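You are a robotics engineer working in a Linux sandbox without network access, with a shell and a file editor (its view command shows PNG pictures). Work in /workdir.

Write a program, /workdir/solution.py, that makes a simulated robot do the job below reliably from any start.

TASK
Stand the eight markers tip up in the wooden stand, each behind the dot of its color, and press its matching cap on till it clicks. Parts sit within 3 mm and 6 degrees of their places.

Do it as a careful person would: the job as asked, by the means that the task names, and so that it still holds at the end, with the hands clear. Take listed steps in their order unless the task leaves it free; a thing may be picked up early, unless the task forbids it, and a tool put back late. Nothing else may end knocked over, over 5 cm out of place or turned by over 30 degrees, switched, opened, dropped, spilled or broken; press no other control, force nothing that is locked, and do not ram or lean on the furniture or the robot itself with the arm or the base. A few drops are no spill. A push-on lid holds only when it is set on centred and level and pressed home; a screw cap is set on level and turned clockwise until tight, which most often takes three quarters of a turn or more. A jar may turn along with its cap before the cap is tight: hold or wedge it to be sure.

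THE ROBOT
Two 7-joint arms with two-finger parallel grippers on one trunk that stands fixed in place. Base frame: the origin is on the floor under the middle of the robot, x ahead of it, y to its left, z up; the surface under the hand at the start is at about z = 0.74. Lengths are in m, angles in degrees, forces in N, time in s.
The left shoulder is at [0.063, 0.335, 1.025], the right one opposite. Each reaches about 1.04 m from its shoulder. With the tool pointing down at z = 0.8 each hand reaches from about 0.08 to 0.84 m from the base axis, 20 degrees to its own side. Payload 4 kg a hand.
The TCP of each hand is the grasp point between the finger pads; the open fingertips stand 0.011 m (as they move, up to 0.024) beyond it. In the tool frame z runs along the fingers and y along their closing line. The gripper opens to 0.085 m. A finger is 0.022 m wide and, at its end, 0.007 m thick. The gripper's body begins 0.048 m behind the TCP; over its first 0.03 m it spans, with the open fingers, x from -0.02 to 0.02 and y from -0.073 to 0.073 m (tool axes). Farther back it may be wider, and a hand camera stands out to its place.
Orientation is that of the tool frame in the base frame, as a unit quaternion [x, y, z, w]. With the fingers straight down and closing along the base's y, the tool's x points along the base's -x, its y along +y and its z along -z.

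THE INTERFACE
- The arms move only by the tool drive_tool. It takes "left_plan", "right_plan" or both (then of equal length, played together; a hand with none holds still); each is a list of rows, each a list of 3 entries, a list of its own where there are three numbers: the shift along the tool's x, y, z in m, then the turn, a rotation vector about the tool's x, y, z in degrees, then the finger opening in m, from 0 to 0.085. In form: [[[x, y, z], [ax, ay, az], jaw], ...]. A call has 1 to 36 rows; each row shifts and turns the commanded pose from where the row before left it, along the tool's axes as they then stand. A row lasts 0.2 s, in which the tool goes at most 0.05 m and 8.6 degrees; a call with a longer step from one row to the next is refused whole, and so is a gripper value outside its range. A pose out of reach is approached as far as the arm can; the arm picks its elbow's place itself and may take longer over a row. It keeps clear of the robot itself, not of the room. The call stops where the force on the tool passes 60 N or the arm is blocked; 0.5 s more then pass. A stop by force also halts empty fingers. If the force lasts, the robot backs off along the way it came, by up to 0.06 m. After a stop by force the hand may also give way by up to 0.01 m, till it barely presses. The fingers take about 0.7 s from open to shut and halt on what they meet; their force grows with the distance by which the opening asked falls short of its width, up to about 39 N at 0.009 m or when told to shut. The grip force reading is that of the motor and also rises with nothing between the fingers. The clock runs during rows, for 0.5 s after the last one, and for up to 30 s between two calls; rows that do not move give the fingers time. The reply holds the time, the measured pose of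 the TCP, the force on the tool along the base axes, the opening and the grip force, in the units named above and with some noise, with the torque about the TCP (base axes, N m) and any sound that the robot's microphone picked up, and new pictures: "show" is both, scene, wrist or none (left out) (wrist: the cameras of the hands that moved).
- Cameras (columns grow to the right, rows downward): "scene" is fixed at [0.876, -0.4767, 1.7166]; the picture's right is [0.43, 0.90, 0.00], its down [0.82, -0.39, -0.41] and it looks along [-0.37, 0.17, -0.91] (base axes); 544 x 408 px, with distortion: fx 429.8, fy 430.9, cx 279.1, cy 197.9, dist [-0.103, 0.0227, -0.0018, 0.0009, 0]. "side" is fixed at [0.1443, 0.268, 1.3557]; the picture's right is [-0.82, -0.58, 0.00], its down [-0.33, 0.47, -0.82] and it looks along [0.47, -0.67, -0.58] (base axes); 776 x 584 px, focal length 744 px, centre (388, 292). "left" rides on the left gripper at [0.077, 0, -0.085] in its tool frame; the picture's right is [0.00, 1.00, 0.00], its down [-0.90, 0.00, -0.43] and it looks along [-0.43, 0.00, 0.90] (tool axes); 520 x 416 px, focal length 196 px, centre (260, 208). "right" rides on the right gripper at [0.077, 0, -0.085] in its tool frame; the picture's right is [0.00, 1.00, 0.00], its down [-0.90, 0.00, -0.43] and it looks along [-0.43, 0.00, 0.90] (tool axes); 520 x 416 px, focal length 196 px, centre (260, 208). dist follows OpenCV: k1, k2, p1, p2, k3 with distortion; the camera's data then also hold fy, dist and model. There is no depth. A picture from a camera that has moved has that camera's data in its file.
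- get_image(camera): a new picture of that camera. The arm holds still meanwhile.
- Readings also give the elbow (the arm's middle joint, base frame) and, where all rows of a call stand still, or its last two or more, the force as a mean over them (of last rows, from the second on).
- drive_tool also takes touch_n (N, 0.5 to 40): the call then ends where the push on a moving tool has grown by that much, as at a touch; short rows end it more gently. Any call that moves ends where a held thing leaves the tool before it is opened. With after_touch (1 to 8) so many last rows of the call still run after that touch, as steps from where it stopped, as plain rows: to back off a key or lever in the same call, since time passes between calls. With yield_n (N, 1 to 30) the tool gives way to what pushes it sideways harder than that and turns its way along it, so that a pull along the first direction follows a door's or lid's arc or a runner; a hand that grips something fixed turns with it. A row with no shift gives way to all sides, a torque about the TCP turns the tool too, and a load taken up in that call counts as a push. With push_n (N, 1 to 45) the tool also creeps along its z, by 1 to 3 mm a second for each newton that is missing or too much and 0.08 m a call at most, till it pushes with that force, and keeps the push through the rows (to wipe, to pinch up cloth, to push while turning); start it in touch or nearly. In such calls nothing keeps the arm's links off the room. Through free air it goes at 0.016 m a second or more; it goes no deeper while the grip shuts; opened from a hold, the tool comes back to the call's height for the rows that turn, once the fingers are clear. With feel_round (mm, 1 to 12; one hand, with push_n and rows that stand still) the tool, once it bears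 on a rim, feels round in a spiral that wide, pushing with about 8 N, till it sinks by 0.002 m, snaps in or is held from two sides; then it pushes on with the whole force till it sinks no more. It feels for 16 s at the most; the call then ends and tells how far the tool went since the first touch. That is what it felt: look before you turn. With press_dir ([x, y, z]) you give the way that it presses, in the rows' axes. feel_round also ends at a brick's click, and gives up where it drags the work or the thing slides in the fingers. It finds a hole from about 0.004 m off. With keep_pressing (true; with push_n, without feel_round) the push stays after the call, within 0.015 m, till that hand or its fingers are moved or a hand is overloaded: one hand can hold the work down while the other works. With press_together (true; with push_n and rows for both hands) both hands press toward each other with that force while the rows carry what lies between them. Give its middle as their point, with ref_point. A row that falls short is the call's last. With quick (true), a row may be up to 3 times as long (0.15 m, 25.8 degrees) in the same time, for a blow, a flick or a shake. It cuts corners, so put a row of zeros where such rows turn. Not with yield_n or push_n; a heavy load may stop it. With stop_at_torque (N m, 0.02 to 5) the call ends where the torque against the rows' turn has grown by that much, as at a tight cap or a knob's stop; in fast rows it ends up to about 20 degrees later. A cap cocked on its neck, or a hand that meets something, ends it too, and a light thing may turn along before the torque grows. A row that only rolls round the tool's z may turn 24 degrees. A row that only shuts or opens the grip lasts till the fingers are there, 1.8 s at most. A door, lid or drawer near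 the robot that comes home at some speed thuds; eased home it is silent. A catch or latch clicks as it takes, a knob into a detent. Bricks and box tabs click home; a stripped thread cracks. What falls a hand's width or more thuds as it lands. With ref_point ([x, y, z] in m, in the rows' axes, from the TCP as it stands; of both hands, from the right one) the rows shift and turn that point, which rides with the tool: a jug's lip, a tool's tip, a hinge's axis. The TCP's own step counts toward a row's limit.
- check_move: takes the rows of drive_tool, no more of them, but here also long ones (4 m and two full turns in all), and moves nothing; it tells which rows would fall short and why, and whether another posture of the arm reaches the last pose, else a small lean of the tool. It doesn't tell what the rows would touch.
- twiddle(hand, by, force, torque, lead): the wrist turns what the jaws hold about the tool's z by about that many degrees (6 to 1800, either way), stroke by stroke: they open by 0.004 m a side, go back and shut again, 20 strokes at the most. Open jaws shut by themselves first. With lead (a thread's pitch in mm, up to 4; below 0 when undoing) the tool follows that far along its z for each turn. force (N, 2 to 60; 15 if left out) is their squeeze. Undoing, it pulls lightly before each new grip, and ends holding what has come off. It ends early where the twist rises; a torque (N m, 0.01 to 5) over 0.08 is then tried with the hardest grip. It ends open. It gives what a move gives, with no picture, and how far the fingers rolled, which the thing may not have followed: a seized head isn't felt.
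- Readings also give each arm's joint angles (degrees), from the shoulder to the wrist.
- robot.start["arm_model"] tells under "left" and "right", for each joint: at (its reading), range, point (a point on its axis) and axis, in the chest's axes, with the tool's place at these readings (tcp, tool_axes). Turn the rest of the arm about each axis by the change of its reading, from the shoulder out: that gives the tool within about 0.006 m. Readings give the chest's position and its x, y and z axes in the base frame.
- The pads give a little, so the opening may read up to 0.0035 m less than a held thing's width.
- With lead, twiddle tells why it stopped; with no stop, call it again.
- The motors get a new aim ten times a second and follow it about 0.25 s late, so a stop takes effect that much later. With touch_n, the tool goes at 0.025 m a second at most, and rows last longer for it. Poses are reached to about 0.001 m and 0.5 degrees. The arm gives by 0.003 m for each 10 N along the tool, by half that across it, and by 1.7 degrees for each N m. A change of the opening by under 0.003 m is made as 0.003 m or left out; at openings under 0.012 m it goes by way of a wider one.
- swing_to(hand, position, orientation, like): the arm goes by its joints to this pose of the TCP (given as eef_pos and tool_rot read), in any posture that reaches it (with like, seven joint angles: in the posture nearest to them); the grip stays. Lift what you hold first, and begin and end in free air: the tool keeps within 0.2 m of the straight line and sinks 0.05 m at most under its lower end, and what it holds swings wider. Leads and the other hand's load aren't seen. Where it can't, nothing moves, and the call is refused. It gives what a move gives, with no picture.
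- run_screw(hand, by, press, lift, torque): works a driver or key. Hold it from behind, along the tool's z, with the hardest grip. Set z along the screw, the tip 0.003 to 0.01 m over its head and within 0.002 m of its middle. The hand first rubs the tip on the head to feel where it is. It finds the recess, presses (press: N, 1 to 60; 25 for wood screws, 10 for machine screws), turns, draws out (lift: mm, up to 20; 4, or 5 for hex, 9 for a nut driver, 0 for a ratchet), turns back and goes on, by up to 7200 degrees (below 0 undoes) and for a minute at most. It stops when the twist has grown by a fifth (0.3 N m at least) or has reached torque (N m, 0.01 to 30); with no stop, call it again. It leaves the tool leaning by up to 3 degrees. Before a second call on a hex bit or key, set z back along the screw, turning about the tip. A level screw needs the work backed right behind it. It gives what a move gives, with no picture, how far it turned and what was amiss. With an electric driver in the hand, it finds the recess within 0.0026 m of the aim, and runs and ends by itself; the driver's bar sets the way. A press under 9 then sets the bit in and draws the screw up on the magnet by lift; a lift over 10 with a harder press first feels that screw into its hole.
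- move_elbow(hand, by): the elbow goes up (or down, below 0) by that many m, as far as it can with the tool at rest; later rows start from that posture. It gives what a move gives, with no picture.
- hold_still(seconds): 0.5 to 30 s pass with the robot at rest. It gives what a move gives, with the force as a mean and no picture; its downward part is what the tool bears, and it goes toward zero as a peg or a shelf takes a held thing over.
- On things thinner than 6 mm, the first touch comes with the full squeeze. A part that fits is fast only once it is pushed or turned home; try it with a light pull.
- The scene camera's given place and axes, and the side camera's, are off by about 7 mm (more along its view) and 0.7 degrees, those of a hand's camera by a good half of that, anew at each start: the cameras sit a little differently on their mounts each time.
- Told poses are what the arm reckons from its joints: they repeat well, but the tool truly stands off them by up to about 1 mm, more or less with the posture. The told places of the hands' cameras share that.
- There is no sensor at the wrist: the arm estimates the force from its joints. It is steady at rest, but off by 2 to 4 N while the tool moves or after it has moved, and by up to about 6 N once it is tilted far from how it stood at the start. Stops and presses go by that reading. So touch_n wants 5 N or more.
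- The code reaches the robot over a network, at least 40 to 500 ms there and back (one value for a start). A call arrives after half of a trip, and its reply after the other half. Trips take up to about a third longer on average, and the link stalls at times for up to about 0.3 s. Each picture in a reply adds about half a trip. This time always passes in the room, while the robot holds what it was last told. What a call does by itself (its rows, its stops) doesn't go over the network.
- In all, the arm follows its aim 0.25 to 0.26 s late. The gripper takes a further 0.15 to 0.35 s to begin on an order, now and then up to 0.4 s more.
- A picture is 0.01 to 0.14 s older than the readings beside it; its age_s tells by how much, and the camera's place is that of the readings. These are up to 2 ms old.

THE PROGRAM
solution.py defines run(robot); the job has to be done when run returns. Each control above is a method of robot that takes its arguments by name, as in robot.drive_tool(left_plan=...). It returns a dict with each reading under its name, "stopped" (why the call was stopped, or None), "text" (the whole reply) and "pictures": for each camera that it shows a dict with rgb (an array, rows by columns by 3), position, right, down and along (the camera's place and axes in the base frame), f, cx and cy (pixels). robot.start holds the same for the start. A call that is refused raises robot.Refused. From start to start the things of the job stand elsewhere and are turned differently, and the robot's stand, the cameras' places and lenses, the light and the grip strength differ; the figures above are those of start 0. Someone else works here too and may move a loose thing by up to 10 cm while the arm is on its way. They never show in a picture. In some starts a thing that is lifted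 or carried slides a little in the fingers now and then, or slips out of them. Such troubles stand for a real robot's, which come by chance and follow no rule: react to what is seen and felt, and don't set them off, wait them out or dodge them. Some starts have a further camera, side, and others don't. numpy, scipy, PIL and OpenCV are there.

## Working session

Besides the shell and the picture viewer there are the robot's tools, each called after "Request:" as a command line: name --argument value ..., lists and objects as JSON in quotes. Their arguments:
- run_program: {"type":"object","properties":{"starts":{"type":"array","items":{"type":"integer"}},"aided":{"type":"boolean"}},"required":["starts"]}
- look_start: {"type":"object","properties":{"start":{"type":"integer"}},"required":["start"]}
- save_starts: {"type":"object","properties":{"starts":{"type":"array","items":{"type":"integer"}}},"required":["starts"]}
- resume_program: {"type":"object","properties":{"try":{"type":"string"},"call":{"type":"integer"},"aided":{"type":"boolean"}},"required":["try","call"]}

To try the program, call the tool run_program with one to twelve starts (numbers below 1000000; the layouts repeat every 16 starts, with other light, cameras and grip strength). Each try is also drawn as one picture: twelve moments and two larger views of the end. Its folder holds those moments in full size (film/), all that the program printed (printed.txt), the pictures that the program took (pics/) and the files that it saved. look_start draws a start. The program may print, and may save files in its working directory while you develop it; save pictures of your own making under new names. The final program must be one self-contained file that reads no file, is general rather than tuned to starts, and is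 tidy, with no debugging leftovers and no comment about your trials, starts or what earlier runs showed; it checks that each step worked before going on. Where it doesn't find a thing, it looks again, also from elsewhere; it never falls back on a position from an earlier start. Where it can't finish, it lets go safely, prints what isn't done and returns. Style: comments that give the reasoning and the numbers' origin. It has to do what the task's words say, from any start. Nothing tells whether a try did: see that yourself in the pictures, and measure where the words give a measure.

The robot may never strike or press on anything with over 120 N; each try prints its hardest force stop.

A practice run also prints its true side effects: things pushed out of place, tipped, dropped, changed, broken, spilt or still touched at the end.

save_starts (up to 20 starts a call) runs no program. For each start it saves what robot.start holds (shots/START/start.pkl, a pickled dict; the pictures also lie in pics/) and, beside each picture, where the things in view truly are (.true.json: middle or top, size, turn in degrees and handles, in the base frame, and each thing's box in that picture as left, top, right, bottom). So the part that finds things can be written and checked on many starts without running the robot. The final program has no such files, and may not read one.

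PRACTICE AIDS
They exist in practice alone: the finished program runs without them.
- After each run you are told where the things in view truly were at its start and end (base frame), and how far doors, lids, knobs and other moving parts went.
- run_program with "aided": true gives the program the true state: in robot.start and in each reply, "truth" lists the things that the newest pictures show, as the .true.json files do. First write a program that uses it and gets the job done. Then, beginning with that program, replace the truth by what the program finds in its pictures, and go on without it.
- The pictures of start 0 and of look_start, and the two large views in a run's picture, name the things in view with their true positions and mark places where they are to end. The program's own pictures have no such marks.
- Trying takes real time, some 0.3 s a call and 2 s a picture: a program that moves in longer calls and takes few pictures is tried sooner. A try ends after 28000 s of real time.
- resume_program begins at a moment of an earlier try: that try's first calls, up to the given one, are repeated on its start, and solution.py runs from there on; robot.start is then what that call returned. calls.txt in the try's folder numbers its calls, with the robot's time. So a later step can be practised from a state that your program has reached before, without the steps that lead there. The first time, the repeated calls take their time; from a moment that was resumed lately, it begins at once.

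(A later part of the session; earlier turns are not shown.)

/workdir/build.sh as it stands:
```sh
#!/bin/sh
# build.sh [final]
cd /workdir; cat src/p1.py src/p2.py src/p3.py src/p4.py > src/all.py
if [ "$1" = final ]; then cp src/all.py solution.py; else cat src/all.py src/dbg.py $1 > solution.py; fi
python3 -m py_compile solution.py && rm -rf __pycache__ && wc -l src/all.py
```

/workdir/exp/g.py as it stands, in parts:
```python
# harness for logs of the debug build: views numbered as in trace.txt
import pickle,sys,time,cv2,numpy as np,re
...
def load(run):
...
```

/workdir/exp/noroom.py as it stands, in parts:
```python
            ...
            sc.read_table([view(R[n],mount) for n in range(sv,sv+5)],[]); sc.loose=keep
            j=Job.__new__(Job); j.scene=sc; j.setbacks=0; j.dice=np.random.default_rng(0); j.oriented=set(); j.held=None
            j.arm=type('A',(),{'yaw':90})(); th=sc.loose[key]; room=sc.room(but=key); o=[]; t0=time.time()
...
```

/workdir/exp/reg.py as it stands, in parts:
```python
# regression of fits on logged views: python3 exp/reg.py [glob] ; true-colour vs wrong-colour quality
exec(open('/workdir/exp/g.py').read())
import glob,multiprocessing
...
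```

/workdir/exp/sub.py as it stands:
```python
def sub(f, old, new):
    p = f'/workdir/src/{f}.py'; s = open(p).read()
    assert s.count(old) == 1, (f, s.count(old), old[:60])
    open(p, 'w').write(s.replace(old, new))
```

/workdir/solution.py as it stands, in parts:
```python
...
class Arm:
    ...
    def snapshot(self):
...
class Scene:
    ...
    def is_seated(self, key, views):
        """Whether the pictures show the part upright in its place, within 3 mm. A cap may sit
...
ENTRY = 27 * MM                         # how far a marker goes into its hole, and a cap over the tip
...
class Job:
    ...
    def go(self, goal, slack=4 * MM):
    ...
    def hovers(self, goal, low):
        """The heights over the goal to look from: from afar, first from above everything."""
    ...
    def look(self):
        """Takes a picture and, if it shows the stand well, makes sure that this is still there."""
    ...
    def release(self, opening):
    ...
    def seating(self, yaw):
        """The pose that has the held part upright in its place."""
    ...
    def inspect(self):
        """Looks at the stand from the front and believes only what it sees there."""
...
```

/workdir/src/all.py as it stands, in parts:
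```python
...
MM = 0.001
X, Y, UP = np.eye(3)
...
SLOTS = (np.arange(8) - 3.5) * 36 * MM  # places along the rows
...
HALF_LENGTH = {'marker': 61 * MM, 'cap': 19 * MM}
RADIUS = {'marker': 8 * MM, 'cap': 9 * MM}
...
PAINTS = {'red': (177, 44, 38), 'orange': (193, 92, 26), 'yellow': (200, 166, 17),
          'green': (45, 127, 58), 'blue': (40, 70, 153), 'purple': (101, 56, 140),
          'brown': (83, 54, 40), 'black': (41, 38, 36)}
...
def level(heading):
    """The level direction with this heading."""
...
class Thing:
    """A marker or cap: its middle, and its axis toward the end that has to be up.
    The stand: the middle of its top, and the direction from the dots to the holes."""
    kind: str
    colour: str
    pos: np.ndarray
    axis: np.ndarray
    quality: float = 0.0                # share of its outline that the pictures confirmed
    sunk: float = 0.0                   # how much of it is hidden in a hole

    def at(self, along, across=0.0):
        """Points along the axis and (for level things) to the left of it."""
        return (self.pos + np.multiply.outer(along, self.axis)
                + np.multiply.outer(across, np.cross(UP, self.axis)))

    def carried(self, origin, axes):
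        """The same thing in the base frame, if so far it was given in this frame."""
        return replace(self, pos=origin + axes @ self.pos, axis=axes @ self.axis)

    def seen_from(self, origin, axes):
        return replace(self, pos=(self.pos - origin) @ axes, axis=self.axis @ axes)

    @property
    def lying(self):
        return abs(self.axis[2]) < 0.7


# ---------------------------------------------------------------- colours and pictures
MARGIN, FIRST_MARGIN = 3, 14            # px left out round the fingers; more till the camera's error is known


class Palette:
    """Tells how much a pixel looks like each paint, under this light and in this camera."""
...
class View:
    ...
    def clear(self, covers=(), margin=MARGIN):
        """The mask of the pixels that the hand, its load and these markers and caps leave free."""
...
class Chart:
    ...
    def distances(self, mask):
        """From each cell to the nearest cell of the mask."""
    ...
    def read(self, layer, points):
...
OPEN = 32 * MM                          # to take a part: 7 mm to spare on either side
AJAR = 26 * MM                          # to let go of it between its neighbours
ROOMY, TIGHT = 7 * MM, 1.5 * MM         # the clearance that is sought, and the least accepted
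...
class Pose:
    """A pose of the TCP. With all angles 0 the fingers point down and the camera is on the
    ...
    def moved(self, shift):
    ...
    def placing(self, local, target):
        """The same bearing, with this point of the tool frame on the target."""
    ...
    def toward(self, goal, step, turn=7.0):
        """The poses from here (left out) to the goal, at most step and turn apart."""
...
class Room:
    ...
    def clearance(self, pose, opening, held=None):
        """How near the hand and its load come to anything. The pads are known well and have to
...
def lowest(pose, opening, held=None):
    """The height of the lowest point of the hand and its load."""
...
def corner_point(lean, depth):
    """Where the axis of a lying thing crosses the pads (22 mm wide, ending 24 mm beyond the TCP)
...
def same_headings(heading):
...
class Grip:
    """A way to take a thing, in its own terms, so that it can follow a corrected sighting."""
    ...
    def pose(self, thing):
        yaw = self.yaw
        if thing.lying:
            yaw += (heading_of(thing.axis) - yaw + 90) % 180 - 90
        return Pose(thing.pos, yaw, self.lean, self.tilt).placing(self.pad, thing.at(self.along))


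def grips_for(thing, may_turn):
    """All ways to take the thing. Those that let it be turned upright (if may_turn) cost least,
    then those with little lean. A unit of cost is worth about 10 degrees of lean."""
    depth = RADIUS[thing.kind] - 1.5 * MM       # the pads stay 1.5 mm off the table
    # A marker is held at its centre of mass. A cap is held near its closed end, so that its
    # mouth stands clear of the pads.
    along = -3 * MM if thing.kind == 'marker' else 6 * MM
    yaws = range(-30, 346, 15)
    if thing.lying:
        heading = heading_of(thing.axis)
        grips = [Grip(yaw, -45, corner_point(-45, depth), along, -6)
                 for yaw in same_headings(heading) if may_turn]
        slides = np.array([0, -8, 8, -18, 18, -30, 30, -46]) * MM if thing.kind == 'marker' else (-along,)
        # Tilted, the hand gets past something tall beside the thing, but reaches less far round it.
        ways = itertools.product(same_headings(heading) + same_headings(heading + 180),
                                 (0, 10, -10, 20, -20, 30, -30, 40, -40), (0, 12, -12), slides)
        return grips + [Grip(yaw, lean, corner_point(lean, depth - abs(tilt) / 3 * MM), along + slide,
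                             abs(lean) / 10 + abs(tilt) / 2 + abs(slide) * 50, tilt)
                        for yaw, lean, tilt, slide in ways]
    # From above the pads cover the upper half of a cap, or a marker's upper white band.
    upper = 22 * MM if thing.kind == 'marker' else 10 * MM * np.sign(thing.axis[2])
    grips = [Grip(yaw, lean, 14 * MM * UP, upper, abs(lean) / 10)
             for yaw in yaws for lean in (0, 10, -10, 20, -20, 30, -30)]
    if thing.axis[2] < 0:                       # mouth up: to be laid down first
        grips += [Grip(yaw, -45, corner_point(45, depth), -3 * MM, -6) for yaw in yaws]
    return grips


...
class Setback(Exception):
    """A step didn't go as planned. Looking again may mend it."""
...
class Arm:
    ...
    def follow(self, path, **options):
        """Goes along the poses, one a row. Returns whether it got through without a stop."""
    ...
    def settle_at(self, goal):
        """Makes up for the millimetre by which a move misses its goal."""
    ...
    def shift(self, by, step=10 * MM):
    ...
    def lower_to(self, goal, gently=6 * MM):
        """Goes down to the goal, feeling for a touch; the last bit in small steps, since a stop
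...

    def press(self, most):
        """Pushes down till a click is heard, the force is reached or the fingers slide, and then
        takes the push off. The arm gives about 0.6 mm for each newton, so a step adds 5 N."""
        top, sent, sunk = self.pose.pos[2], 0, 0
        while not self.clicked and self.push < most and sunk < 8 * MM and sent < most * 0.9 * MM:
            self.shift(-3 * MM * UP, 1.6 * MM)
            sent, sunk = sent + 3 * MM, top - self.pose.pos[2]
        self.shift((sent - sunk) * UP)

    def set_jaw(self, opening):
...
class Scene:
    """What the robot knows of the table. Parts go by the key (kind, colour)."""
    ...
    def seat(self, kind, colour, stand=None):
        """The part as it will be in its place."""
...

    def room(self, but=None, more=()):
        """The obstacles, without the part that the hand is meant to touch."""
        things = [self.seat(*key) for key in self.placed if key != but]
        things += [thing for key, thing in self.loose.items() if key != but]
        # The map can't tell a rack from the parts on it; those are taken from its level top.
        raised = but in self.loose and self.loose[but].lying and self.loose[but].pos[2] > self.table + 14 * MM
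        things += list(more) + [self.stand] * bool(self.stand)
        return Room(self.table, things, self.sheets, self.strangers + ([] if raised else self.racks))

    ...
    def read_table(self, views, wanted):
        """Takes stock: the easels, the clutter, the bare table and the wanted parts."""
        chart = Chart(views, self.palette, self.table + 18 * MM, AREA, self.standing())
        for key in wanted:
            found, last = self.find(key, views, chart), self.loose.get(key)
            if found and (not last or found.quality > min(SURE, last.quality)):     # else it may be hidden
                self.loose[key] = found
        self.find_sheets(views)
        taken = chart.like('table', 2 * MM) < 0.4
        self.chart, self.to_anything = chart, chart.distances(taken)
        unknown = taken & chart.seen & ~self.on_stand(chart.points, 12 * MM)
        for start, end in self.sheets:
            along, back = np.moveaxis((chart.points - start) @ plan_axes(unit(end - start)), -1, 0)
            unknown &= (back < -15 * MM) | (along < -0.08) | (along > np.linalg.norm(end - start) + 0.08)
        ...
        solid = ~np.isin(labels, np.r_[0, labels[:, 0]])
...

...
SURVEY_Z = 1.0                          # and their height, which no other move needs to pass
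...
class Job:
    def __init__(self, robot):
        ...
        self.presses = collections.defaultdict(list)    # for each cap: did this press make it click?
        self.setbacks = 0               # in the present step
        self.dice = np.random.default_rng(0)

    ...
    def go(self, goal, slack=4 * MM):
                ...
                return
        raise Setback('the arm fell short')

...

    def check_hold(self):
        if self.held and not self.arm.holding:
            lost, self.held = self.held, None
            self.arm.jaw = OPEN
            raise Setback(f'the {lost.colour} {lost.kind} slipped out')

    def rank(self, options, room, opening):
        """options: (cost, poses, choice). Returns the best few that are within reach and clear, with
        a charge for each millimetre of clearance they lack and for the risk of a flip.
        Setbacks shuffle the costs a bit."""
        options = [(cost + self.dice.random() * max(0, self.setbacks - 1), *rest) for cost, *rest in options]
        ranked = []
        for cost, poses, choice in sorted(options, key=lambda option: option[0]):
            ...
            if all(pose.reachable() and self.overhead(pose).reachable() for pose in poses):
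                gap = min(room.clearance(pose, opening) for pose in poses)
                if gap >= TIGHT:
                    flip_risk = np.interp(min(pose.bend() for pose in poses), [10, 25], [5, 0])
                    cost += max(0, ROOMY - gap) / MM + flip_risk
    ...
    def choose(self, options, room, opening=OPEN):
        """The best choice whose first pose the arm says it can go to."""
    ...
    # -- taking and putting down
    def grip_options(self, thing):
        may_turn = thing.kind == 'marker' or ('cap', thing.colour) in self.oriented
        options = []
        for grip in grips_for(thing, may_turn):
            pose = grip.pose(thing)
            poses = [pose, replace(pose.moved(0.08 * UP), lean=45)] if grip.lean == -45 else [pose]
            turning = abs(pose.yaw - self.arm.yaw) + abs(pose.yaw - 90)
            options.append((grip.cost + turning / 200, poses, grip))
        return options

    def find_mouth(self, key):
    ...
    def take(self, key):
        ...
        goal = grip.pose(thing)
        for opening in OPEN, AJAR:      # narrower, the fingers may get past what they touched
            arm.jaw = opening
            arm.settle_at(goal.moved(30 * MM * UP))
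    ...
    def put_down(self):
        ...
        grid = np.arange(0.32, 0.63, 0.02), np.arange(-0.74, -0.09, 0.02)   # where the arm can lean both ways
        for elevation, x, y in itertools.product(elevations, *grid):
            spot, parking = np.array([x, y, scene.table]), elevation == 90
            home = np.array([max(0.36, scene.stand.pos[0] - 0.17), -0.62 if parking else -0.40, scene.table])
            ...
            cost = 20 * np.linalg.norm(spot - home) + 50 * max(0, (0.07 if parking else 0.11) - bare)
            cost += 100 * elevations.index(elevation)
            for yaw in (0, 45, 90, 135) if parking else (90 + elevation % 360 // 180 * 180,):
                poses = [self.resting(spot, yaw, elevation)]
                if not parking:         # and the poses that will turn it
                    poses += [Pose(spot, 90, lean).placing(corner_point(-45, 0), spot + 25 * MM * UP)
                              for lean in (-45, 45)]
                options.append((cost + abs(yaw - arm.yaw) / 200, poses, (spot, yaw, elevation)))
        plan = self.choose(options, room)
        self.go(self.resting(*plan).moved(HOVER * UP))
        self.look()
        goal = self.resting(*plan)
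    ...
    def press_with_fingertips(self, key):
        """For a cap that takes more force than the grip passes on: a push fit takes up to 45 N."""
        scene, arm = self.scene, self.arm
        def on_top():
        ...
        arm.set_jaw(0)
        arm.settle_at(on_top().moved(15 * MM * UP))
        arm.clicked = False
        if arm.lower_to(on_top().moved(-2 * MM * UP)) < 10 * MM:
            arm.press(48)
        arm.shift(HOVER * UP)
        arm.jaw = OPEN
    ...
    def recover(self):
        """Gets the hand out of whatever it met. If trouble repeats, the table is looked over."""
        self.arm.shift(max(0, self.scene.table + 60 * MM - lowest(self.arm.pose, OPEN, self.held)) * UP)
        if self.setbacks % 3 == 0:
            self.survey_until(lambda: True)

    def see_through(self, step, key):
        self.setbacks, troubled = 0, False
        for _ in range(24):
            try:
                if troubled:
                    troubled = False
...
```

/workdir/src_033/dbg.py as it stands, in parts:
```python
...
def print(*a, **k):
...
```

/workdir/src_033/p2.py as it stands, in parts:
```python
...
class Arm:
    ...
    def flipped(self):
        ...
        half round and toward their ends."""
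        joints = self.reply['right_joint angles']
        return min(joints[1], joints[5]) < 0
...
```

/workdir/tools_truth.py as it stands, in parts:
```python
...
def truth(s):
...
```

View /workdir/v/a.png

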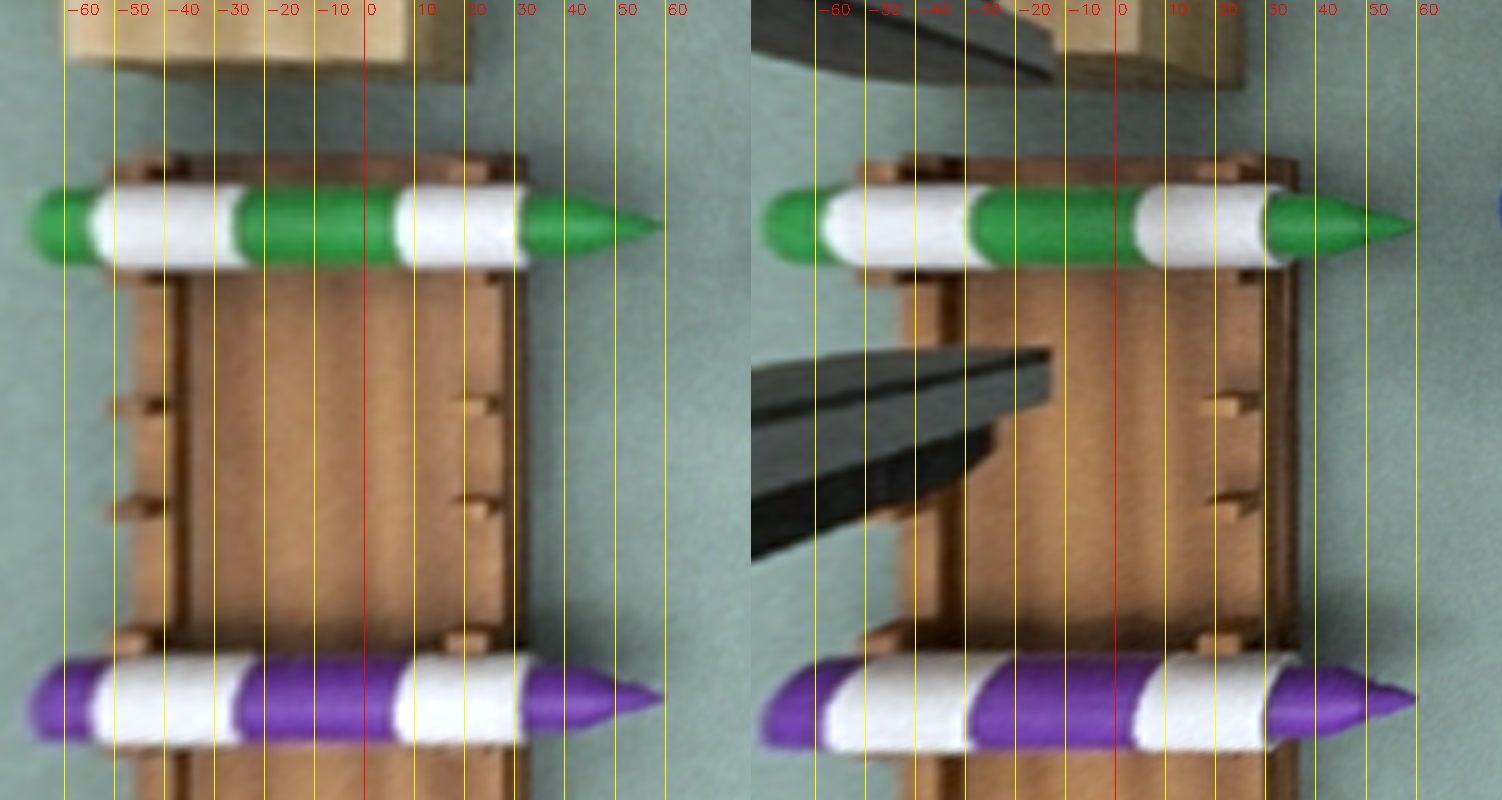

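```bash
cd /workdir && grep -n "slides" src_013/p2.py; sed -n 110,130p runs/033_start210/calls.txt | tr '\n' ';'; echo; cat > exp/a3.py <<'E'
exec(open('/workdir/exp/g.py').read())
import glob,collections
for run in sorted(glob.glob('runs/0[13][1-9]_*/log.pkl')):
    try: log=pickle.load(open(run,'rb'))
    except Exception as e: print(run,e); continue
    j6=np.array([e['right_joint angles'][5] for n,kw,e in log if 'right_joint angles' in e])
    tr=open(run.replace('log.pkl','trace.txt')).read()
    starts=[int(x) for x in re.findall(r'^(?:take|put_down|set_in_place|search|inspect|press_with_fingertips|survey_until) #(\d+)',tr,re.M)]
    s6=[round(log[i-1][2]['right_joint angles'][5]) for i in starts if i and 'right_joint angles' in log[i-1][2]]
    print(run[5:18], 'max',j6.max(), 'at step starts >95:',[x for x in s6 if x>95],'of',len(s6),'short',tr.count('fell short'),'checks',tr.count('CHECK'))
E
python3 exp/a3.py; cat exp/reg.py | head -40
```

```text
202:        slides = (0, -8 * MM, 8 * MM) if thing.kind == 'marker' else (-along,)
205:                        for lean in (0, 10, -10, 20, -20, 30, -30, 40, -40) for slide in slides]
110 215.0 s drive_tool;111 217.4 s drive_tool;112 218.2 s drive_tool;113 220.7 s drive_tool;114 221.5 s drive_tool;115 224.0 s drive_tool;116 224.8 s drive_tool;117 227.3 s drive_tool;118 228.1 s drive_tool;119 229.9 s drive_tool;120 230.8 s drive_tool;121 231.2 s check_move;122 236.8 s drive_tool;123 237.6 s drive_tool;124 238.8 s drive_tool;125 241.4 s drive_tool;126 242.8 s drive_tool;127 244.2 s drive_tool;128 244.7 s check_move;129 249.2 s drive_tool;130 250.0 s drive_tool;
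011_start2/lo max 101.9 at step starts >95: [100] of 60 short 0 checks 0
011_start7/lo max 101.7 at step starts >95: [102, 100] of 59 short 0 checks 0
012_start25/l max 102.2 at step starts >95: [97] of 53 short 0 checks 0
012_start26/l max 117.6 at step starts >95: [117] of 62 short 0 checks 0
012_start28/l max 100.9 at step starts >95: [] of 49 short 0 checks 0
012_start31/l max 101.4 at step starts >95: [] of 49 short 0 checks 0
013_start35/l max 115.2 at step starts >95: [114, 96] of 63 short 0 checks 1
013_start38/l max 112.8 at step starts >95: [113, 96, 96] of 57 short 0 checks 0
013_start45/l max 112.7 at step starts >95: [113] of 53 short 0 checks 0
015_start104/ max 80.0 at step starts >95: [] of 0 short 0 checks 0
016_start104/ max 80.0 at step starts >95: [] of 0 short 0 checks 0
018_start113/ max 106.4 at step starts >95: [103, 106] of 34 short 0 checks 0
019_start111/ max 103.8 at step starts >95: [100, 103] of 8 short 0 checks 1
034_start210/ max 113.7 at step starts >95: [114, 104] of 58 short 0 checks 0
034_start214/ max 118.1 at step starts >95: [114, 114, 114, 114, 117, 117, 117, 118, 118, 118, 97, 105, 105, 98, 104, 104, 103, 96, 97, 105, 105, 118, 118, 99] of 155 short 3 checks 2
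034_start218/ max 107.1 at step starts >95: [104, 102] of 59 short 0 checks 1
# regression of fits on logged views: python3 exp/reg.py [glob] ; true-colour vs wrong-colour quality
exec(open('/workdir/exp/g.py').read())
import glob,multiprocessing
cv2.setNumThreads(1)
def events(run):
    log,R,mount,sc=setup(run); last={}
    for l in open(f'/workdir/runs/{run}/trace.txt'):
        m=re.match(r'\s+find_stand -> (<.*?>)',l)
        if m: sc.stand=T(m.group(1))
        m=re.match(r'\s+is_seated \[(\w+),(\w+)\] \[(.*?)\] -> (\w+)',l)
        if m:
            key=m.group(1,2); ns=list(map(int,re.findall(r'\d+',m.group(3))))
            if m.group(4)=='True': sc.placed.add(key)
            yield 'seat',sc,key,ns,m.group(4)=='True',R,mount
        m=re.match(r'\s+find -> (<.*?>|None).*\[(View.*?)\]\[(\w+),(\w+)\]',l)
        if m:
            key=m.group(3,4); ns=list(map(int,re.findall(r'\d+',m.group(2))))
            if len(ns)==4: ns.append(ns[-1]+1)
            t=None if m.group(1)=='None' else T(m.group(1))
            if t and (t.pos[1]>.05 or t.pos[0]<.25): continue
            if t: last[key]=t
            elif run[:3]=='011': continue
            if key in last: yield 'find',sc,key,ns,last[key],R,mount
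def one(run):
    out=[]; rng=np.random.default_rng(0); cache={}
    for what,sc,key,ns,t,R,mount in events(run):
        if what=='find' and run=='012_start16' and ns[0] in (124,131,163,220,235): continue
        if tuple(ns) not in cache: cache={tuple(ns):[view(R[n],mount) for n in ns]}
        vs=cache[tuple(ns)]
        if what=='find':
            g=replace(t,pos=t.pos+np.r_[rng.normal(0,1.5*MM,2),0])
            f=(sc.fit_cap if g.kind=="cap" else sc.fit_marker)(g,vs)
            near={'red':['orange','brown'],'orange':['red','brown','yellow'],'brown':['red','orange','black'],'black':['brown','blue','green','purple'],'blue':['purple','black'],'purple':['blue','black'],'yellow':['orange'],'green':['black']}[t.colour]
            w=max((fit(replace(f,colour=c),vs,sc.palette,ON_TABLE,sc.standing(),reach=2).quality,c) for c in near) if ns[0]%3==1 else (0,'')
            out.append((what,run,key,ns[0],len(ns),f.quality,np.linalg.norm(f.pos-t.pos)*1e3,*w))
        elif len(ns)==1 or not t or ns[0]%2:
            seat=sc.seat(*key); fr=shifts(0.7 * MM * X, 0.7 * MM * Y, 8 * MM * UP) + turns(1.5 * X, 1.5 * Y)
            f=fit(seat,vs,sc.palette,fr,sc.standing(but=key[1]))
            out.append(('seat%d'%t,run,key,ns[0],len(ns),f.quality,np.linalg.norm(f.pos-seat.pos)*1e3,0,''))
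    return out
```

```bash
cd /workdir && cat > /tmp/ed1.py <<'E'
exec(open('/workdir/exp/sub.py').read())
# --- pegs
sub('p2', '''def grips_for(thing, may_turn):
    """All ways''', '''def grips_for(thing, may_turn, raised=False):
    """All ways''')
sub('p2', '''        slides = np.array([0, -8, 8, -18, 18, -30, 30, -46]) * MM if thing.kind == 'marker' else (-along,)
        # Tilted, the hand gets past something tall beside the thing, but reaches less far round it.
        ways = itertools.product(same_headings(heading) + same_headings(heading + 180),
                                 (0, 10, -10, 20, -20, 30, -30, 40, -40), (0, 12, -12), slides)
        return grips + [Grip(yaw, lean, corner_point(lean, depth - abs(tilt) / 3 * MM), along + slide,
                             abs(lean) / 10 + abs(tilt) / 2 + abs(slide) * 50, tilt)
                        for yaw, lean, tilt, slide in ways]
''', '''        # In a rack the pads stay between its pegs, 38 mm behind and 22 mm ahead of a marker's middle.
        slides = np.array([0, -8, 8, -16] + ([] if raised else [18, -30, 30, -46])) * MM
        # Tilted, the hand gets past something tall beside the thing, but one pad meets the table sooner.
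        ways = itertools.product(same_headings(heading) + same_headings(heading + 180),
                                 (0, 10, -10, 20, -20, 30, -30, 40, -40), (0, 12, -12),
                                 slides if thing.kind == 'marker' else [-along])
        return grips + [Grip(yaw, lean, corner_point(lean, depth - (0 if raised else abs(tilt) / 3 * MM)),
                             along + slide, abs(lean) / 10 + abs(tilt) / 2 + abs(slide) * 50, tilt)
                        for yaw, lean, tilt, slide in ways]
''')
sub('p2', '''        return Pose(thing.pos, yaw, self.lean, self.tilt).placing(self.pad, thing.at(self.along))
''', '''        return Pose(thing.pos, yaw, self.lean, self.tilt).placing(self.pad, thing.at(self.along))

    def poses(self, thing):
        """That pose and, if the grip is one that turns the thing, the pose after the turn."""
        pose = self.pose(thing)
        return [pose, replace(pose.moved(0.08 * UP), lean=45)] if self.lean == -45 else [pose]
''')
sub('p3', '''    def room(self, but=None, more=()):''', '''    def raised(self, thing):
        """Whether the part lies on something, as in a rack, where its axis is 20 mm over the table."""
        return thing.lying and thing.pos[2] > self.table + 14 * MM

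    def room(self, but=None, more=()):''')
sub('p3', '''        raised = but in self.loose and self.loose[but].lying and self.loose[but].pos[2] > self.table + 14 * MM
''', '''        raised = but in self.loose and self.raised(self.loose[but])
''')
# --- stale chart
sub('p3', '''        self.chart, self.to_anything = chart, chart.distances(taken)
''', '''        lasting = taken.copy()          # the parts will move, and are kept track of by themselves
        for thing in self.loose.values():
            for point in thing.at(np.linspace(-1, 1, 7) * HALF_LENGTH[thing.kind]):
                lasting &= np.linalg.norm((chart.points - point)[..., :2], axis=-1) > 25 * MM
        self.chart, self.to_anything = chart, chart.distances(lasting)
''')
# --- what was tried
sub('p4', '''        self.setbacks = 0               # in the present step
''', '''        self.setbacks = 0               # in the present step ...
        self.tried = []                 # ... and the points where its part was missed or laid down
''')
sub('p4', '''    def grip_options(self, thing):
        may_turn = thing.kind == 'marker' or ('cap', thing.colour) in self.oriented
        options = []
        for grip in grips_for(thing, may_turn):
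            pose = grip.pose(thing)
            poses = [pose, replace(pose.moved(0.08 * UP), lean=45)] if grip.lean == -45 else [pose]
            turning = abs(pose.yaw - self.arm.yaw) + abs(pose.yaw - 90)
            options.append((grip.cost + turning / 200, poses, grip))
        return options
''', '''    def repeats(self, point, within):
        """How often this point has been tried. A charge for it keeps a step from going in circles."""
        return sum(np.linalg.norm(point - earlier) < within for earlier in self.tried)

    def grip_options(self, thing):
        may_turn = thing.kind == 'marker' or ('cap', thing.colour) in self.oriented
        options = []
        for grip in grips_for(thing, may_turn, self.scene.raised(thing)):
            poses = grip.poses(thing)
            turning = abs(poses[0].yaw - self.arm.yaw) + abs(poses[0].yaw - 90)
            cost = grip.cost + turning / 200 + 3 * self.repeats(thing.at(grip.along), 5 * MM)
            options.append((cost, poses, grip))
        return options
''')
sub('p4', '''        self.setbacks, troubled = 0, False
        for _ in range(24):
            try:
                if troubled:''', '''        self.setbacks, self.tried, troubled = 0, [], False
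        for _ in range(24):
            try:
                self.ease_wrist()
                if troubled:''')
# --- narrower opening
sub('p4', '''    def rank(self, options, room, opening):
        """options: (cost, poses, choice). Returns the best few that are within reach and clear, with
        a charge for each millimetre of clearance they lack and for the risk of a flip.
        Setbacks shuffle the costs a bit."""''', '''    def rank(self, options, room, opening):
        """options: (cost, poses, choice). Returns the best few that are within reach and, at least
        with the fingers ajar, clear. There is a charge for each millimetre of clearance that they lack
        at this opening, and for the risk of a flip. Setbacks shuffle the costs a bit."""''')
sub('p4', '''                gap = min(room.clearance(pose, opening) for pose in poses)
                if gap >= TIGHT:
''', '''                gap = min(room.clearance(pose, opening) for pose in poses)
                if gap >= TIGHT or all(room.clearance(pose, AJAR) >= TIGHT for pose in poses):
''')
sub('p4', '''        for opening in OPEN, AJAR:      # narrower, the fingers may get past what they touched
            arm.jaw = opening''', '''        # Narrower, the fingers get past what is close by, or what they touched at first.
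        for opening in [OPEN, AJAR] if room.clearance(goal, OPEN) > 2 * TIGHT else [AJAR]:
            arm.jaw = opening''')
sub('p4', '''            arm.jaw = OPEN
            raise Setback('the hand touched something')
        arm.set_jaw(0)
        del scene.loose[key]
        self.presses.pop(key, None)
        if not arm.holding:
            arm.set_jaw(OPEN)
            raise Setback('the fingers shut on nothing')
''', '''            self.tried.append(thing.at(grip.along))
            raise Setback('the hand touched something')
        arm.set_jaw(0)
        del scene.loose[key]
        self.presses.pop(key, None)
        if not arm.holding:
            self.tried.append(thing.at(grip.along))
            arm.set_jaw(opening)
            raise Setback('the fingers missed it')
''')
sub('p4', '''        self.arm.shift(max(0, self.scene.table + 60 * MM - lowest(self.arm.pose, OPEN, self.held)) * UP)
''', '''        self.arm.shift(max(0, self.scene.table + 60 * MM - lowest(self.arm.pose, OPEN, self.held)) * UP)
        if not self.held:
            self.arm.jaw = OPEN
''')
# --- put_down
sub('p4', '''        for elevation, x, y in itertools.product(elevations, *grid):
''', '''        turning = min(grips_for(replace(held, axis=Y), True), key=lambda grip: grip.cost)
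        for elevation, x, y in itertools.product(elevations, *grid):
''')
sub('p4', '''            cost += 100 * elevations.index(elevation)
''', '''            cost += 100 * elevations.index(elevation) + 2 * self.repeats(spot, 50 * MM)
''')
sub('p4', '''                if not parking:         # and the poses that will turn it
                    poses += [Pose(spot, 90, lean).placing(corner_point(-45, 0), spot + 25 * MM * UP)
                              for lean in (-45, 45)]
''', '''                if not parking:
                    poses += turning.poses(replace(held, pos=spot + RADIUS[held.kind] * UP, axis=Y))
''')
sub('p4', '''        plan = self.choose(options, room)
''', '''        plan = self.choose(options, room)
        self.tried.append(plan[0])
''')
# --- wrist
sub('p4', '''    def check_hold(self):''', '''    def ease_wrist(self):
        """The wrist bends by 117 degrees at most, and by 0.08 more for each millimetre that a hand
        rises while it leans far out. So such a hand is straightened, as far as there is room."""
        pose, room = self.arm.pose, self.scene.room()
        if abs(pose.lean) > 15 and self.arm.joints[5] + 0.08 * (SURVEY_Z - pose.pos[2]) / MM > 115:
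            def free(step):
                return (room.clearance(step, OPEN, self.held) > ROOMY
                        and lowest(step, OPEN, self.held) > self.scene.table + ROOMY)
            self.arm.follow(list(itertools.takewhile(free, pose.toward(Pose(pose.pos, pose.yaw), 25 * MM))))

    def check_hold(self):''')
sub('p2', '''    @property
    def flipped(self):
        """Whether the shoulder or the wrist bends the other way, which turns its neighbours
        half round and toward their ends."""
        joints = self.reply['right_joint angles']
        return min(joints[1], joints[5]) < 0
''', '''    @property
    def joints(self):
        return self.reply['right_joint angles']

    @property
    def flipped(self):
        """Whether the shoulder or the wrist bends the other way, which turns its neighbours
        half round and toward their ends."""
        return min(self.joints[1], self.joints[5]) < 0
''')
# --- cap that sits high
sub('p2', '''    def press(self, most):
        """Pushes down till a click is heard, the force is reached or the fingers slide, and then
        takes the push off. The arm gives about 0.6 mm for each newton, so a step adds 5 N."""
        top, sent, sunk = self.pose.pos[2], 0, 0
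        while not self.clicked and self.push < most and sunk < 8 * MM and sent < most * 0.9 * MM:
''', '''    def press(self, most, way=8 * MM):
        """Pushes down till a click is heard, the force is reached or the hand has sunk this way, and
        then takes the push off. The arm gives about 0.6 mm for each newton, so a step adds 5 N."""
        top, sent, sunk = self.pose.pos[2], 0, 0
        while not self.clicked and self.push < most and sunk < way and sent - sunk < most * 0.85 * MM:
''')
sub('p4', '''        """For a cap that takes more force than the grip passes on: a push fit takes up to 45 N."""''',
 '''        """For a cap that takes more force than the grip passes on (a push fit takes up to 45 N), or
        that is caught aslant on the marker's neck, up to 15 mm too high."""''')
sub('p4', '''        arm.settle_at(on_top().moved(15 * MM * UP))
        arm.clicked = False
        if arm.lower_to(on_top().moved(-2 * MM * UP)) < 10 * MM:
            arm.press(48)
''', '''        arm.settle_at(on_top().moved(22 * MM * UP))
        arm.clicked = False
        gap = arm.lower_to(on_top().moved(-2 * MM * UP), gently=15 * MM)
        if gap < 17 * MM:
            arm.press(48, gap + 4 * MM)
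''')
E
python3 /tmp/ed1.py && ./build.sh && awk 'length>110' src/all.py; python3 - <<'E'
s=open('/workdir/exp/noroom.py').read().replace("j.held=None","j.held=None; j.tried=[]")
open('/workdir/exp/noroom.py','w').write(s)
E
python3 exp/noroom.py 034_start214
```

```text
1601 src/all.py
start214 cap green [ 610. -521.  749.] [-1.   0.1  0. ] stand [ 576. -337.] (8.1, 174.0, 0.0, 0.0, 0.0, 0.0) (5.3, 174.0, -10.0, 0.0, 0.0, 3.8) 0.3
```

```bash
cd /workdir && cat > /tmp/ed2.py <<'E'
exec(open('/workdir/exp/sub.py').read())
sub('p4', '''                self.ease_wrist()
                if troubled:
                    troubled = False
                    self.recover()
''', '''                if troubled:
                    troubled = False
                    self.recover()
                self.ease_wrist()
''')
sub('p4', '''        if self.setbacks % 3 == 0:
            self.survey_until''', '''        if self.setbacks % 3 == 0:
            self.ease_wrist()
            self.survey_until''')
E
python3 /tmp/ed2.py; ./build.sh; cat tools_truth.py | head -30; ls shots/6 shots/6/pics; python3 -c "
import json,glob
print(json.load(open(glob.glob('/workdir/shots/6/pics/*scene.true.json')[0])))" | cut -c1-900
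```

```text
1602 src/all.py
import json,glob,pickle
def truth(s):
    T={}
    for f in glob.glob(f'shots/{s}/pics/*.true.json'):
        for t in json.load(open(f))['things']:
            T.setdefault(t['name'],t)
    return T
if __name__=='__main__':
  for s in range(16):
    d=pickle.load(open(f'shots/{s}/start.pkl','rb'))
    T=truth(s)
    print('==',s,list(d['pictures']),'L',d['left_eef_pos'],d['left_tool_rot'],'R',d['right_eef_pos'],d['right_tool_rot'],d['chest position'])
    for n,t in sorted(T.items(),key=lambda a:('cap' in a[0],'stand' not in a[0],a[1]['centre'][1])):
        print('   ',n.ljust(20),t['centre'],t['size'],t['yaw'],t['tilt'],t['foot_top_z'])
shots/6:
pics
start.pkl

shots/6/pics:
000_left.json
000_left.png
000_left.true.json
000_right.json
000_right.png
000_right.true.json
000_scene.json
000_scene.png
000_scene.true.json
000_side.json
000_side.png
000_side.true.json
{'time_s': 0.0, 'things': [{'name': 'marker stand', 'centre': [0.576, -0.339, 0.756], 'size': [0.304, 0.064, 0.032], 'yaw': -90.0, 'tilt': 0, 'foot_top_z': [0.74, 0.772], 'box': [237, 130, 290, 261]}, {'name': 'red marker', 'centre': [0.593, -0.108, 0.76], 'size': [0.016, 0.016, 0.122], 'yaw': -90.0, 'tilt': 90, 'foot_top_z': [0.752, 0.768], 'box': [249, 285, 303, 300]}, {'name': 'orange marker', 'centre': [0.593, -0.611, 0.76], 'size': [0.016, 0.016, 0.122], 'yaw': -90.0, 'tilt': 90, 'foot_top_z': [0.752, 0.768], 'box': [212, 84, 260, 97]}, {'name': 'yellow marker', 'centre': [0.593, -0.014, 0.76], 'size': [0.016, 0.016, 0.122], 'yaw': -90.0, 'tilt': 90, 'foot_top_z': [0.752, 0.768], 'box': [257, 327, 312, 344]}, {'name': 'green marker', 'centre': [0.593, -0.155, 0.76], 'size': [0.016, 0.016, 0.122], 'yaw': -90.0, 'tilt': 90, 'foot_top_z': [0.752, 0.768], 'box': [244, 265, 298, 280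]}, {
```

```bash
cd /workdir && cat > exp/feas.py <<'E'
# all 16 layouts from truth: best grip for each racked marker once the earlier ones stand
exec(open('/workdir/exp/g.py').read())
sys.path.insert(0,'/workdir'); from tools_truth import truth
cols=list(PAINTS)
for s in range(16):
  for jit in (0,1):
    Tr=truth(s); sc=Scene(None); st=Tr['marker stand']
    flipped=s in (8,14)
    ax=level(st['yaw']+90); ax=ax*np.sign(ax[0])*(-1 if flipped else 1)
    sc.stand=Thing('stand','wood',np.array(st['centre'])+[0,0.004*jit,0.016],ax)
    sc.slots=dict(zip(cols[::-1],SLOTS))
    for c in cols:
        if c+' marker' in Tr: sc.loose['marker',c]=Thing('marker',c,np.array(Tr[c+' marker']['centre']),X)
        t=Tr.get(c+' marker cap')
        if t and t['tilt']<10: sc.loose['cap',c]=Thing('cap',c,np.array(t['centre']),UP)
    j=Job.__new__(Job); j.scene=sc; j.setbacks=0; j.dice=np.random.default_rng(0); j.oriented=set(); j.held=None; j.tried=[]
    j.arm=type('A',(),{'yaw':90})(); out=[]
    for c in sorted(cols,key=lambda c:-sc.seat('marker',c).pos[1]):
        key='marker',c
        if key in sc.loose:
            th=sc.loose[key]; room=sc.room(but=key); r=j.rank(j.grip_options(th),room,OPEN)
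            if not r: out.append((c,'NONE'))
            elif r[0][0]>1.5:
                g=r[0][2]; out.append((c,round(float(r[0][0]),1),int(g.yaw),g.lean,g.tilt,round(g.along*1e3),round(float(room.clearance(r[0][1][0],OPEN))*1e3,1)))
            del sc.loose[key]
        sc.placed.add(key)
    print(s,jit,st['centre'][:2],st['yaw'],out)
E
python3 exp/feas.py
```

```text
0 0 [0.585, -0.375] -88.0 []
0 1 [0.585, -0.375] -88.0 []
1 0 [0.594, -0.367] -92.0 []
1 1 [0.594, -0.367] -92.0 []
2 0 [0.574, -0.372] -95.0 []
2 1 [0.574, -0.372] -95.0 []
3 0 [0.526, -0.399] -101.0 []
3 1 [0.526, -0.399] -101.0 []
4 0 [0.511, -0.369] -77.0 []
4 1 [0.511, -0.369] -77.0 []
5 0 [0.617, -0.377] -92.0 [('yellow', 1.9, 180, -10, 0, -3, 14.8), ('blue', 1.9, 0, 10, 0, -3, 14.8), ('brown', 1.9, 0, 10, 0, -3, 51.0)]
5 1 [0.617, -0.377] -92.0 [('yellow', 1.9, 180, -10, 0, -3, 14.8), ('blue', 1.9, 0, 10, 0, -3, 14.8), ('brown', 1.9, 0, 10, 0, -3, 51.0)]
6 0 [0.576, -0.339] -90.0 [('green', 6.7, 180, 20, 0, 5, 3.6)]
6 1 [0.576, -0.339] -90.0 [('green', 9.2, 180, 20, 0, 5, 1.1)]
7 0 [0.555, -0.338] -93.0 [('green', 2.3, 180, 10, 0, 5, 7.4)]
7 1 [0.555, -0.338] -93.0 [('green', 5.9, 180, 10, 0, 5, 3.4)]
8 0 [0.531, -0.352] 85.0 []
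8 1 [0.531, -0.352] 85.0 []
9 0 [0.56, -0.408] -88.0 [('brown', 1.9, 0, 10, 0, -3, 51.0)]
9 1 [0.56, -0.408] -88.0 [('brown', 1.9, 0, 10, 0, -3, 51.0)]
10 0 [0.519, -0.375] -75.0 []
10 1 [0.519, -0.375] -75.0 []
11 0 [0.522, -0.376] -100.0 []
11 1 [0.522, -0.376] -100.0 []
12 0 [0.543, -0.358] -72.0 []
12 1 [0.543, -0.358] -72.0 []
13 0 [0.572, -0.362] -101.0 []
13 1 [0.572, -0.362] -101.0 [('green', 1.7, 180, 0, 0, -19, 8.9)]
14 0 [0.56, -0.377] 94.0 []
14 1 [0.56, -0.377] 94.0 []
15 0 [0.511, -0.358] -107.0 []
15 1 [0.511, -0.358] -107.0 []
```

```bash
cd /workdir && for r in 011_start6 011_start7 013_start38 013_start39 014_start102 014_start103; do echo $r; grep -m1 -A11 "take #.*marker,green" runs/$r/trace.txt | grep -E "choose|lower_to|>>>|#[0-9]+ t" | cut -c1-150; done; echo; for f in runs/0{11,12,13,34}_*/trace.txt; do awk -v f=$f '/^set_in_place/{k=$0;n=0} /^(take|put_down|press_with|inspect)/{if(n>1)print f,k,n; n=0;k=""} /lower_to/{if(k!="")n++}' $f; done; grep -c press_with runs/0{11,12,13,34}_*/trace.txt | tr '\n' ' ' | sed 's/runs\///g; s/\/trace.txt//g'
```

```text
011_start6
   choose -> G(180,20,5) 
      #313 t611.1 [0.603, -0.1554, 0.7798] F [0.2, -1.4, 2.4] w 0.0323 
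   lower_to P([ 603.4 -155.6  780.4] [179.9  20.    0. ]) -> -0.0006 
   choose -> [[ 0.36   -0.28    0.7401],270,180] 
011_start7
   choose -> G(180,10,5) 
      #218 t447.6 [0.6001, -0.1548, 0.7807] F [-0.1, 0.7, 1.5] w 0.0325 
   lower_to P([ 601.  -155.1  780.5] [180.  10.   0.]) -> 0.0002 
   choose -> [[ 0.42   -0.32    0.7399],270,180] 
013_start38
   choose -> G(180,20,5) 
      #231 t422.1 [0.602, -0.1554, 0.7796] F [1.3, 1.1, -0.7] w 0.0324 
   lower_to P([ 602.3 -155.4  780. ] [179.9  20.    0. ]) -> -0.0004 
   choose -> [[ 0.42   -0.36    0.7397],270,180] 
013_start39
   choose -> G(180,10,5) 
      #334 t623.1 [0.6017, -0.1556, 0.7805] F [-1.0, 0.5, -0.1] w 0.0315 
   lower_to P([ 601.4 -155.5  781.1] [179.9  10.    0. ]) -> -0.0006 
   choose -> [[ 0.4    -0.22    0.7399],270,180] 
014_start102
   choose -> G(180,20,5) 
      #312 t588.5 [0.6022, -0.1557, 0.782] F [0.4, 0.5, 0.8] w 0.0324 
   lower_to P([ 602.8 -155.2  781.6] [179.9  20.    0. ]) -> 0.0004 
   choose -> [[ 0.42 -0.36  0.74],270,180] 
014_start103
   choose -> G(180,0,-3) 
      #242 t453.2 [0.5904, -0.1546, 0.7777] F [0.9, 0.5, 1.9] w 0.0325 
   lower_to P([ 590.6 -155.   777.9] [180.   0.   0.]) -> -0.0002 
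   choose -> [[ 0.34   -0.44    0.7395],270,180] 

runs/012_start21/trace.txt set_in_place #342 [marker,brown] 2
runs/012_start21/trace.txt set_in_place #470 [cap,orange] 3
runs/012_start25/trace.txt set_in_place #322 [marker,brown] 2
runs/012_start26/trace.txt set_in_place #417 [marker,black] 2
runs/012_start31/trace.txt set_in_place #282 [marker,brown] 2
011_start1:0 011_start2:0 011_start3:1 011_start4:0 011_start5:0 011_start6:0 011_start7:0 011_start8:0 012_start16:0 012_start20:3 012_start21:0 012_start25:0 012_start26:1 012_start27:0 012_start28:0 012_start29:0 012_start30:1 012_start31:0 013_start32:1 013_start33:0 013_start34:1 013_start35:1 013_start38:0 013_start39:0 013_start40:0 013_start45:0 034_start210:0 034_start214:0 034_start218:0 
```

```bash
cd /workdir && grep -n -m2 -E "^take #[0-9]+ \[cap,red\]" runs/034_start210/trace.txt; cat > exp/cock_tail.py <<'E'

_BAD = {'red': ('A', 12, 0, 8), 'orange': ('A', -16, 0, 9), 'yellow': ('A', 0, 12, 9), 'green': ('A', 22, 0, 11),
        'blue': ('B', 12, 3, 0), 'purple': ('B', -15, -3, 0), 'brown': ('B', 20, 0, 0), 'black': ('B', -8, 5, 0)}
_sip = Job.set_in_place
def _show(self, key, what):
    self.arm.snapshot(); t = self.robot.truth.get(f'{key[1]} marker cap')
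    print(key[1], what, t and (np.round((np.array(t['centre']) - self.scene.seat(*key).pos) * 1e3, 1), t['tilt']), self.presses[key])
def _bad(self, key):
    if key[0] != 'cap' or key[1] not in _BAD: return _sip(self, key)
    mode, a, b, c = _BAD.pop(key[1]); arm = self.arm
    if mode == 'A':
        for h in self.hovers(self.seating(75), ENTRY + 10 * MM):
            self.go(self.seating(75).moved(h * UP)); self.look()
        g = self.seating(75); mouth = self.held.at(-HALF_LENGTH['cap']); target = g.pos + g.axes @ mouth + c * MM * UP
        g = replace(g, lean=g.lean + a, tilt=b).placing(mouth, target)
        arm.settle_at(g.moved(22 * MM * UP)); arm.lower_to(g)
        self.release(AJAR); self.presses[key].append(False); self.scene.placed.add(key)
        if not self.scene.is_seated(key, [self.look()]): self.inspect()
    else:
        self.go(self.seating(75).moved(0.05 * UP)); self.look()
        self.held = replace(self.held, pos=self.held.pos + b * MM * X, axis=Rotation.from_rotvec(np.radians(a) * Y).apply(self.held.axis))
        cg = Job.check_grip; Job.check_grip = lambda *a: None
        try: _sip(self, key)
        finally: Job.check_grip = cg
    _show(self, key, f'after bad {mode} placed={key in self.scene.placed}')
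Job.set_in_place = _bad
_pwf = Job.press_with_fingertips
def _pw(self, key): _pwf(self, key); _show(self, key, 'after fingertips')
Job.press_with_fingertips = _pw
E
C=$(grep -m1 -oE "^take #[0-9]+ \[cap,red\]" runs/034_start210/trace.txt | grep -oE "[0-9]+"); echo $C; python3 exp/mkresume.py 034_start210 $C && cat exp/cock_tail.py >> solution.py && python3 -m py_compile solution.py; rm -rf __pycache__
```

```text
411:take #412 [cap,red]
412
1602 src/all.py
{('marker', 'green'), ('marker', 'red'), ('marker', 'orange'), ('marker', 'brown'), ('marker', 'yellow'), ('marker', 'black'), ('marker', 'purple'), ('marker', 'blue')}
```

Request:
resume_program --try "034_start210" --call 412 --aided true

```text
start 210: the program ran to its end; ended at 1381 s after 467 calls; force stops 0; side effects: none; picture: runs/035_start210/film.png
truly, at the start (base frame, m): marker stand middle [0.574, -0.372, 0.756], turned -95.0 degrees; red marker middle [0.593, -0.108, 0.76], turned -90.0 degrees; orange marker middle [0.593, -0.611, 0.76], turned -90.0 degrees; yellow marker middle [0.593, -0.014, 0.76], turned -90.0 degrees; green marker middle [0.593, -0.155, 0.76], turned -90.0 degrees; blue marker middle [0.593, -0.658, 0.76], turned -90.0 degrees; purple marker middle [0.593, -0.061, 0.76], turned -90.0 degrees; brown marker middle [0.593, -0.705, 0.76], turned -90.0 degrees; black marker middle [0.593, -0.564, 0.76], turned -90.0 degrees; red marker cap middle [0.676, -0.43, 0.759], turned -93.0 degrees; orange marker cap middle [0.659, -0.232, 0.749], turned -33.0 degrees; yellow marker cap middle [0.655, -0.338, 0.759], turned -98.0 degrees; green marker cap middle [0.671, -0.524, 0.759], turned -84.0 degrees; blue marker cap middle [0.655, -0.187, 0.759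], turned -92.0 degrees; purple marker cap middle [0.652, -0.474, 0.749], turned -116.0 degrees; brown marker cap middle [0.651, -0.283, 0.759], turned -91.0 degrees
truly, at the end (base frame, m): marker stand middle [0.574, -0.372, 0.756], turned -95.0 degrees; red marker middle [0.593, -0.247, 0.807], turned -70.0 degrees; orange marker middle [0.59, -0.283, 0.807], turned -16.0 degrees; yellow marker middle [0.587, -0.319, 0.807], turned -16.0 degrees; green marker middle [0.584, -0.354, 0.807], turned -63.0 degrees; blue marker middle [0.581, -0.391, 0.807], turned -33.0 degrees; purple marker middle [0.578, -0.426, 0.807], turned -85.0 degrees; brown marker middle [0.574, -0.463, 0.807], turned -34.0 degrees; black marker middle [0.571, -0.498, 0.807], turned -39.0 degrees; red marker cap middle [0.593, -0.247, 0.86], turned -108.0 degrees; orange marker cap middle [0.59, -0.283, 0.86], turned -72.0 degrees; yellow marker cap middle [0.587, -0.319, 0.86], turned 140.0 degrees; green marker cap middle [0.584, -0.354, 0.86], turned -101.0 degrees; blue marker cap middle [0.581, -0.391, 0.86], turned -137.0 degrees; purple marker cap middle [0.578, -0.426, 0.86], turned -78.0 degrees; brown marker cap middle [0.574, -0.463, 0.86], turned 178.0 degrees
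red after bad A placed=True (array([-0.5, -3.7,  7.8]), 12) [False]
red after fingertips (array([-0.4,  0.3, -0.2]), 0) [False, True]
orange after bad A placed=True (array([1.6, 3.9, 7.8]), 15) [False]
orange after fingertips (array([1.6, 3.4, 6.8]), 13) [False, False]
orange after fingertips (array([-0.4,  0. , -0.2]), 0) [False, False, True]
yellow after bad A placed=True (array([ 3. , -1.1,  7.7]), 11) [False]
yellow after fingertips (array([-0.2,  0. , -0.3]), 0) [False, True]
green after bad A placed=True (array([-1.9, -4.1,  7.8]), 17) [False]
green after fingertips (array([-3.3, -4.2,  7.8]), 16) [False, False]
green after fingertips (array([-0.4,  0.9, -0.1]), 0) [False, False, True]
blue cap: it does not go in
purple cap: it does not go in
brown cap: it does not go in
black after bad B placed=True None [True]
All eight markers stand, with their caps on.
calls [467, 84] real 690 cpu 19
```

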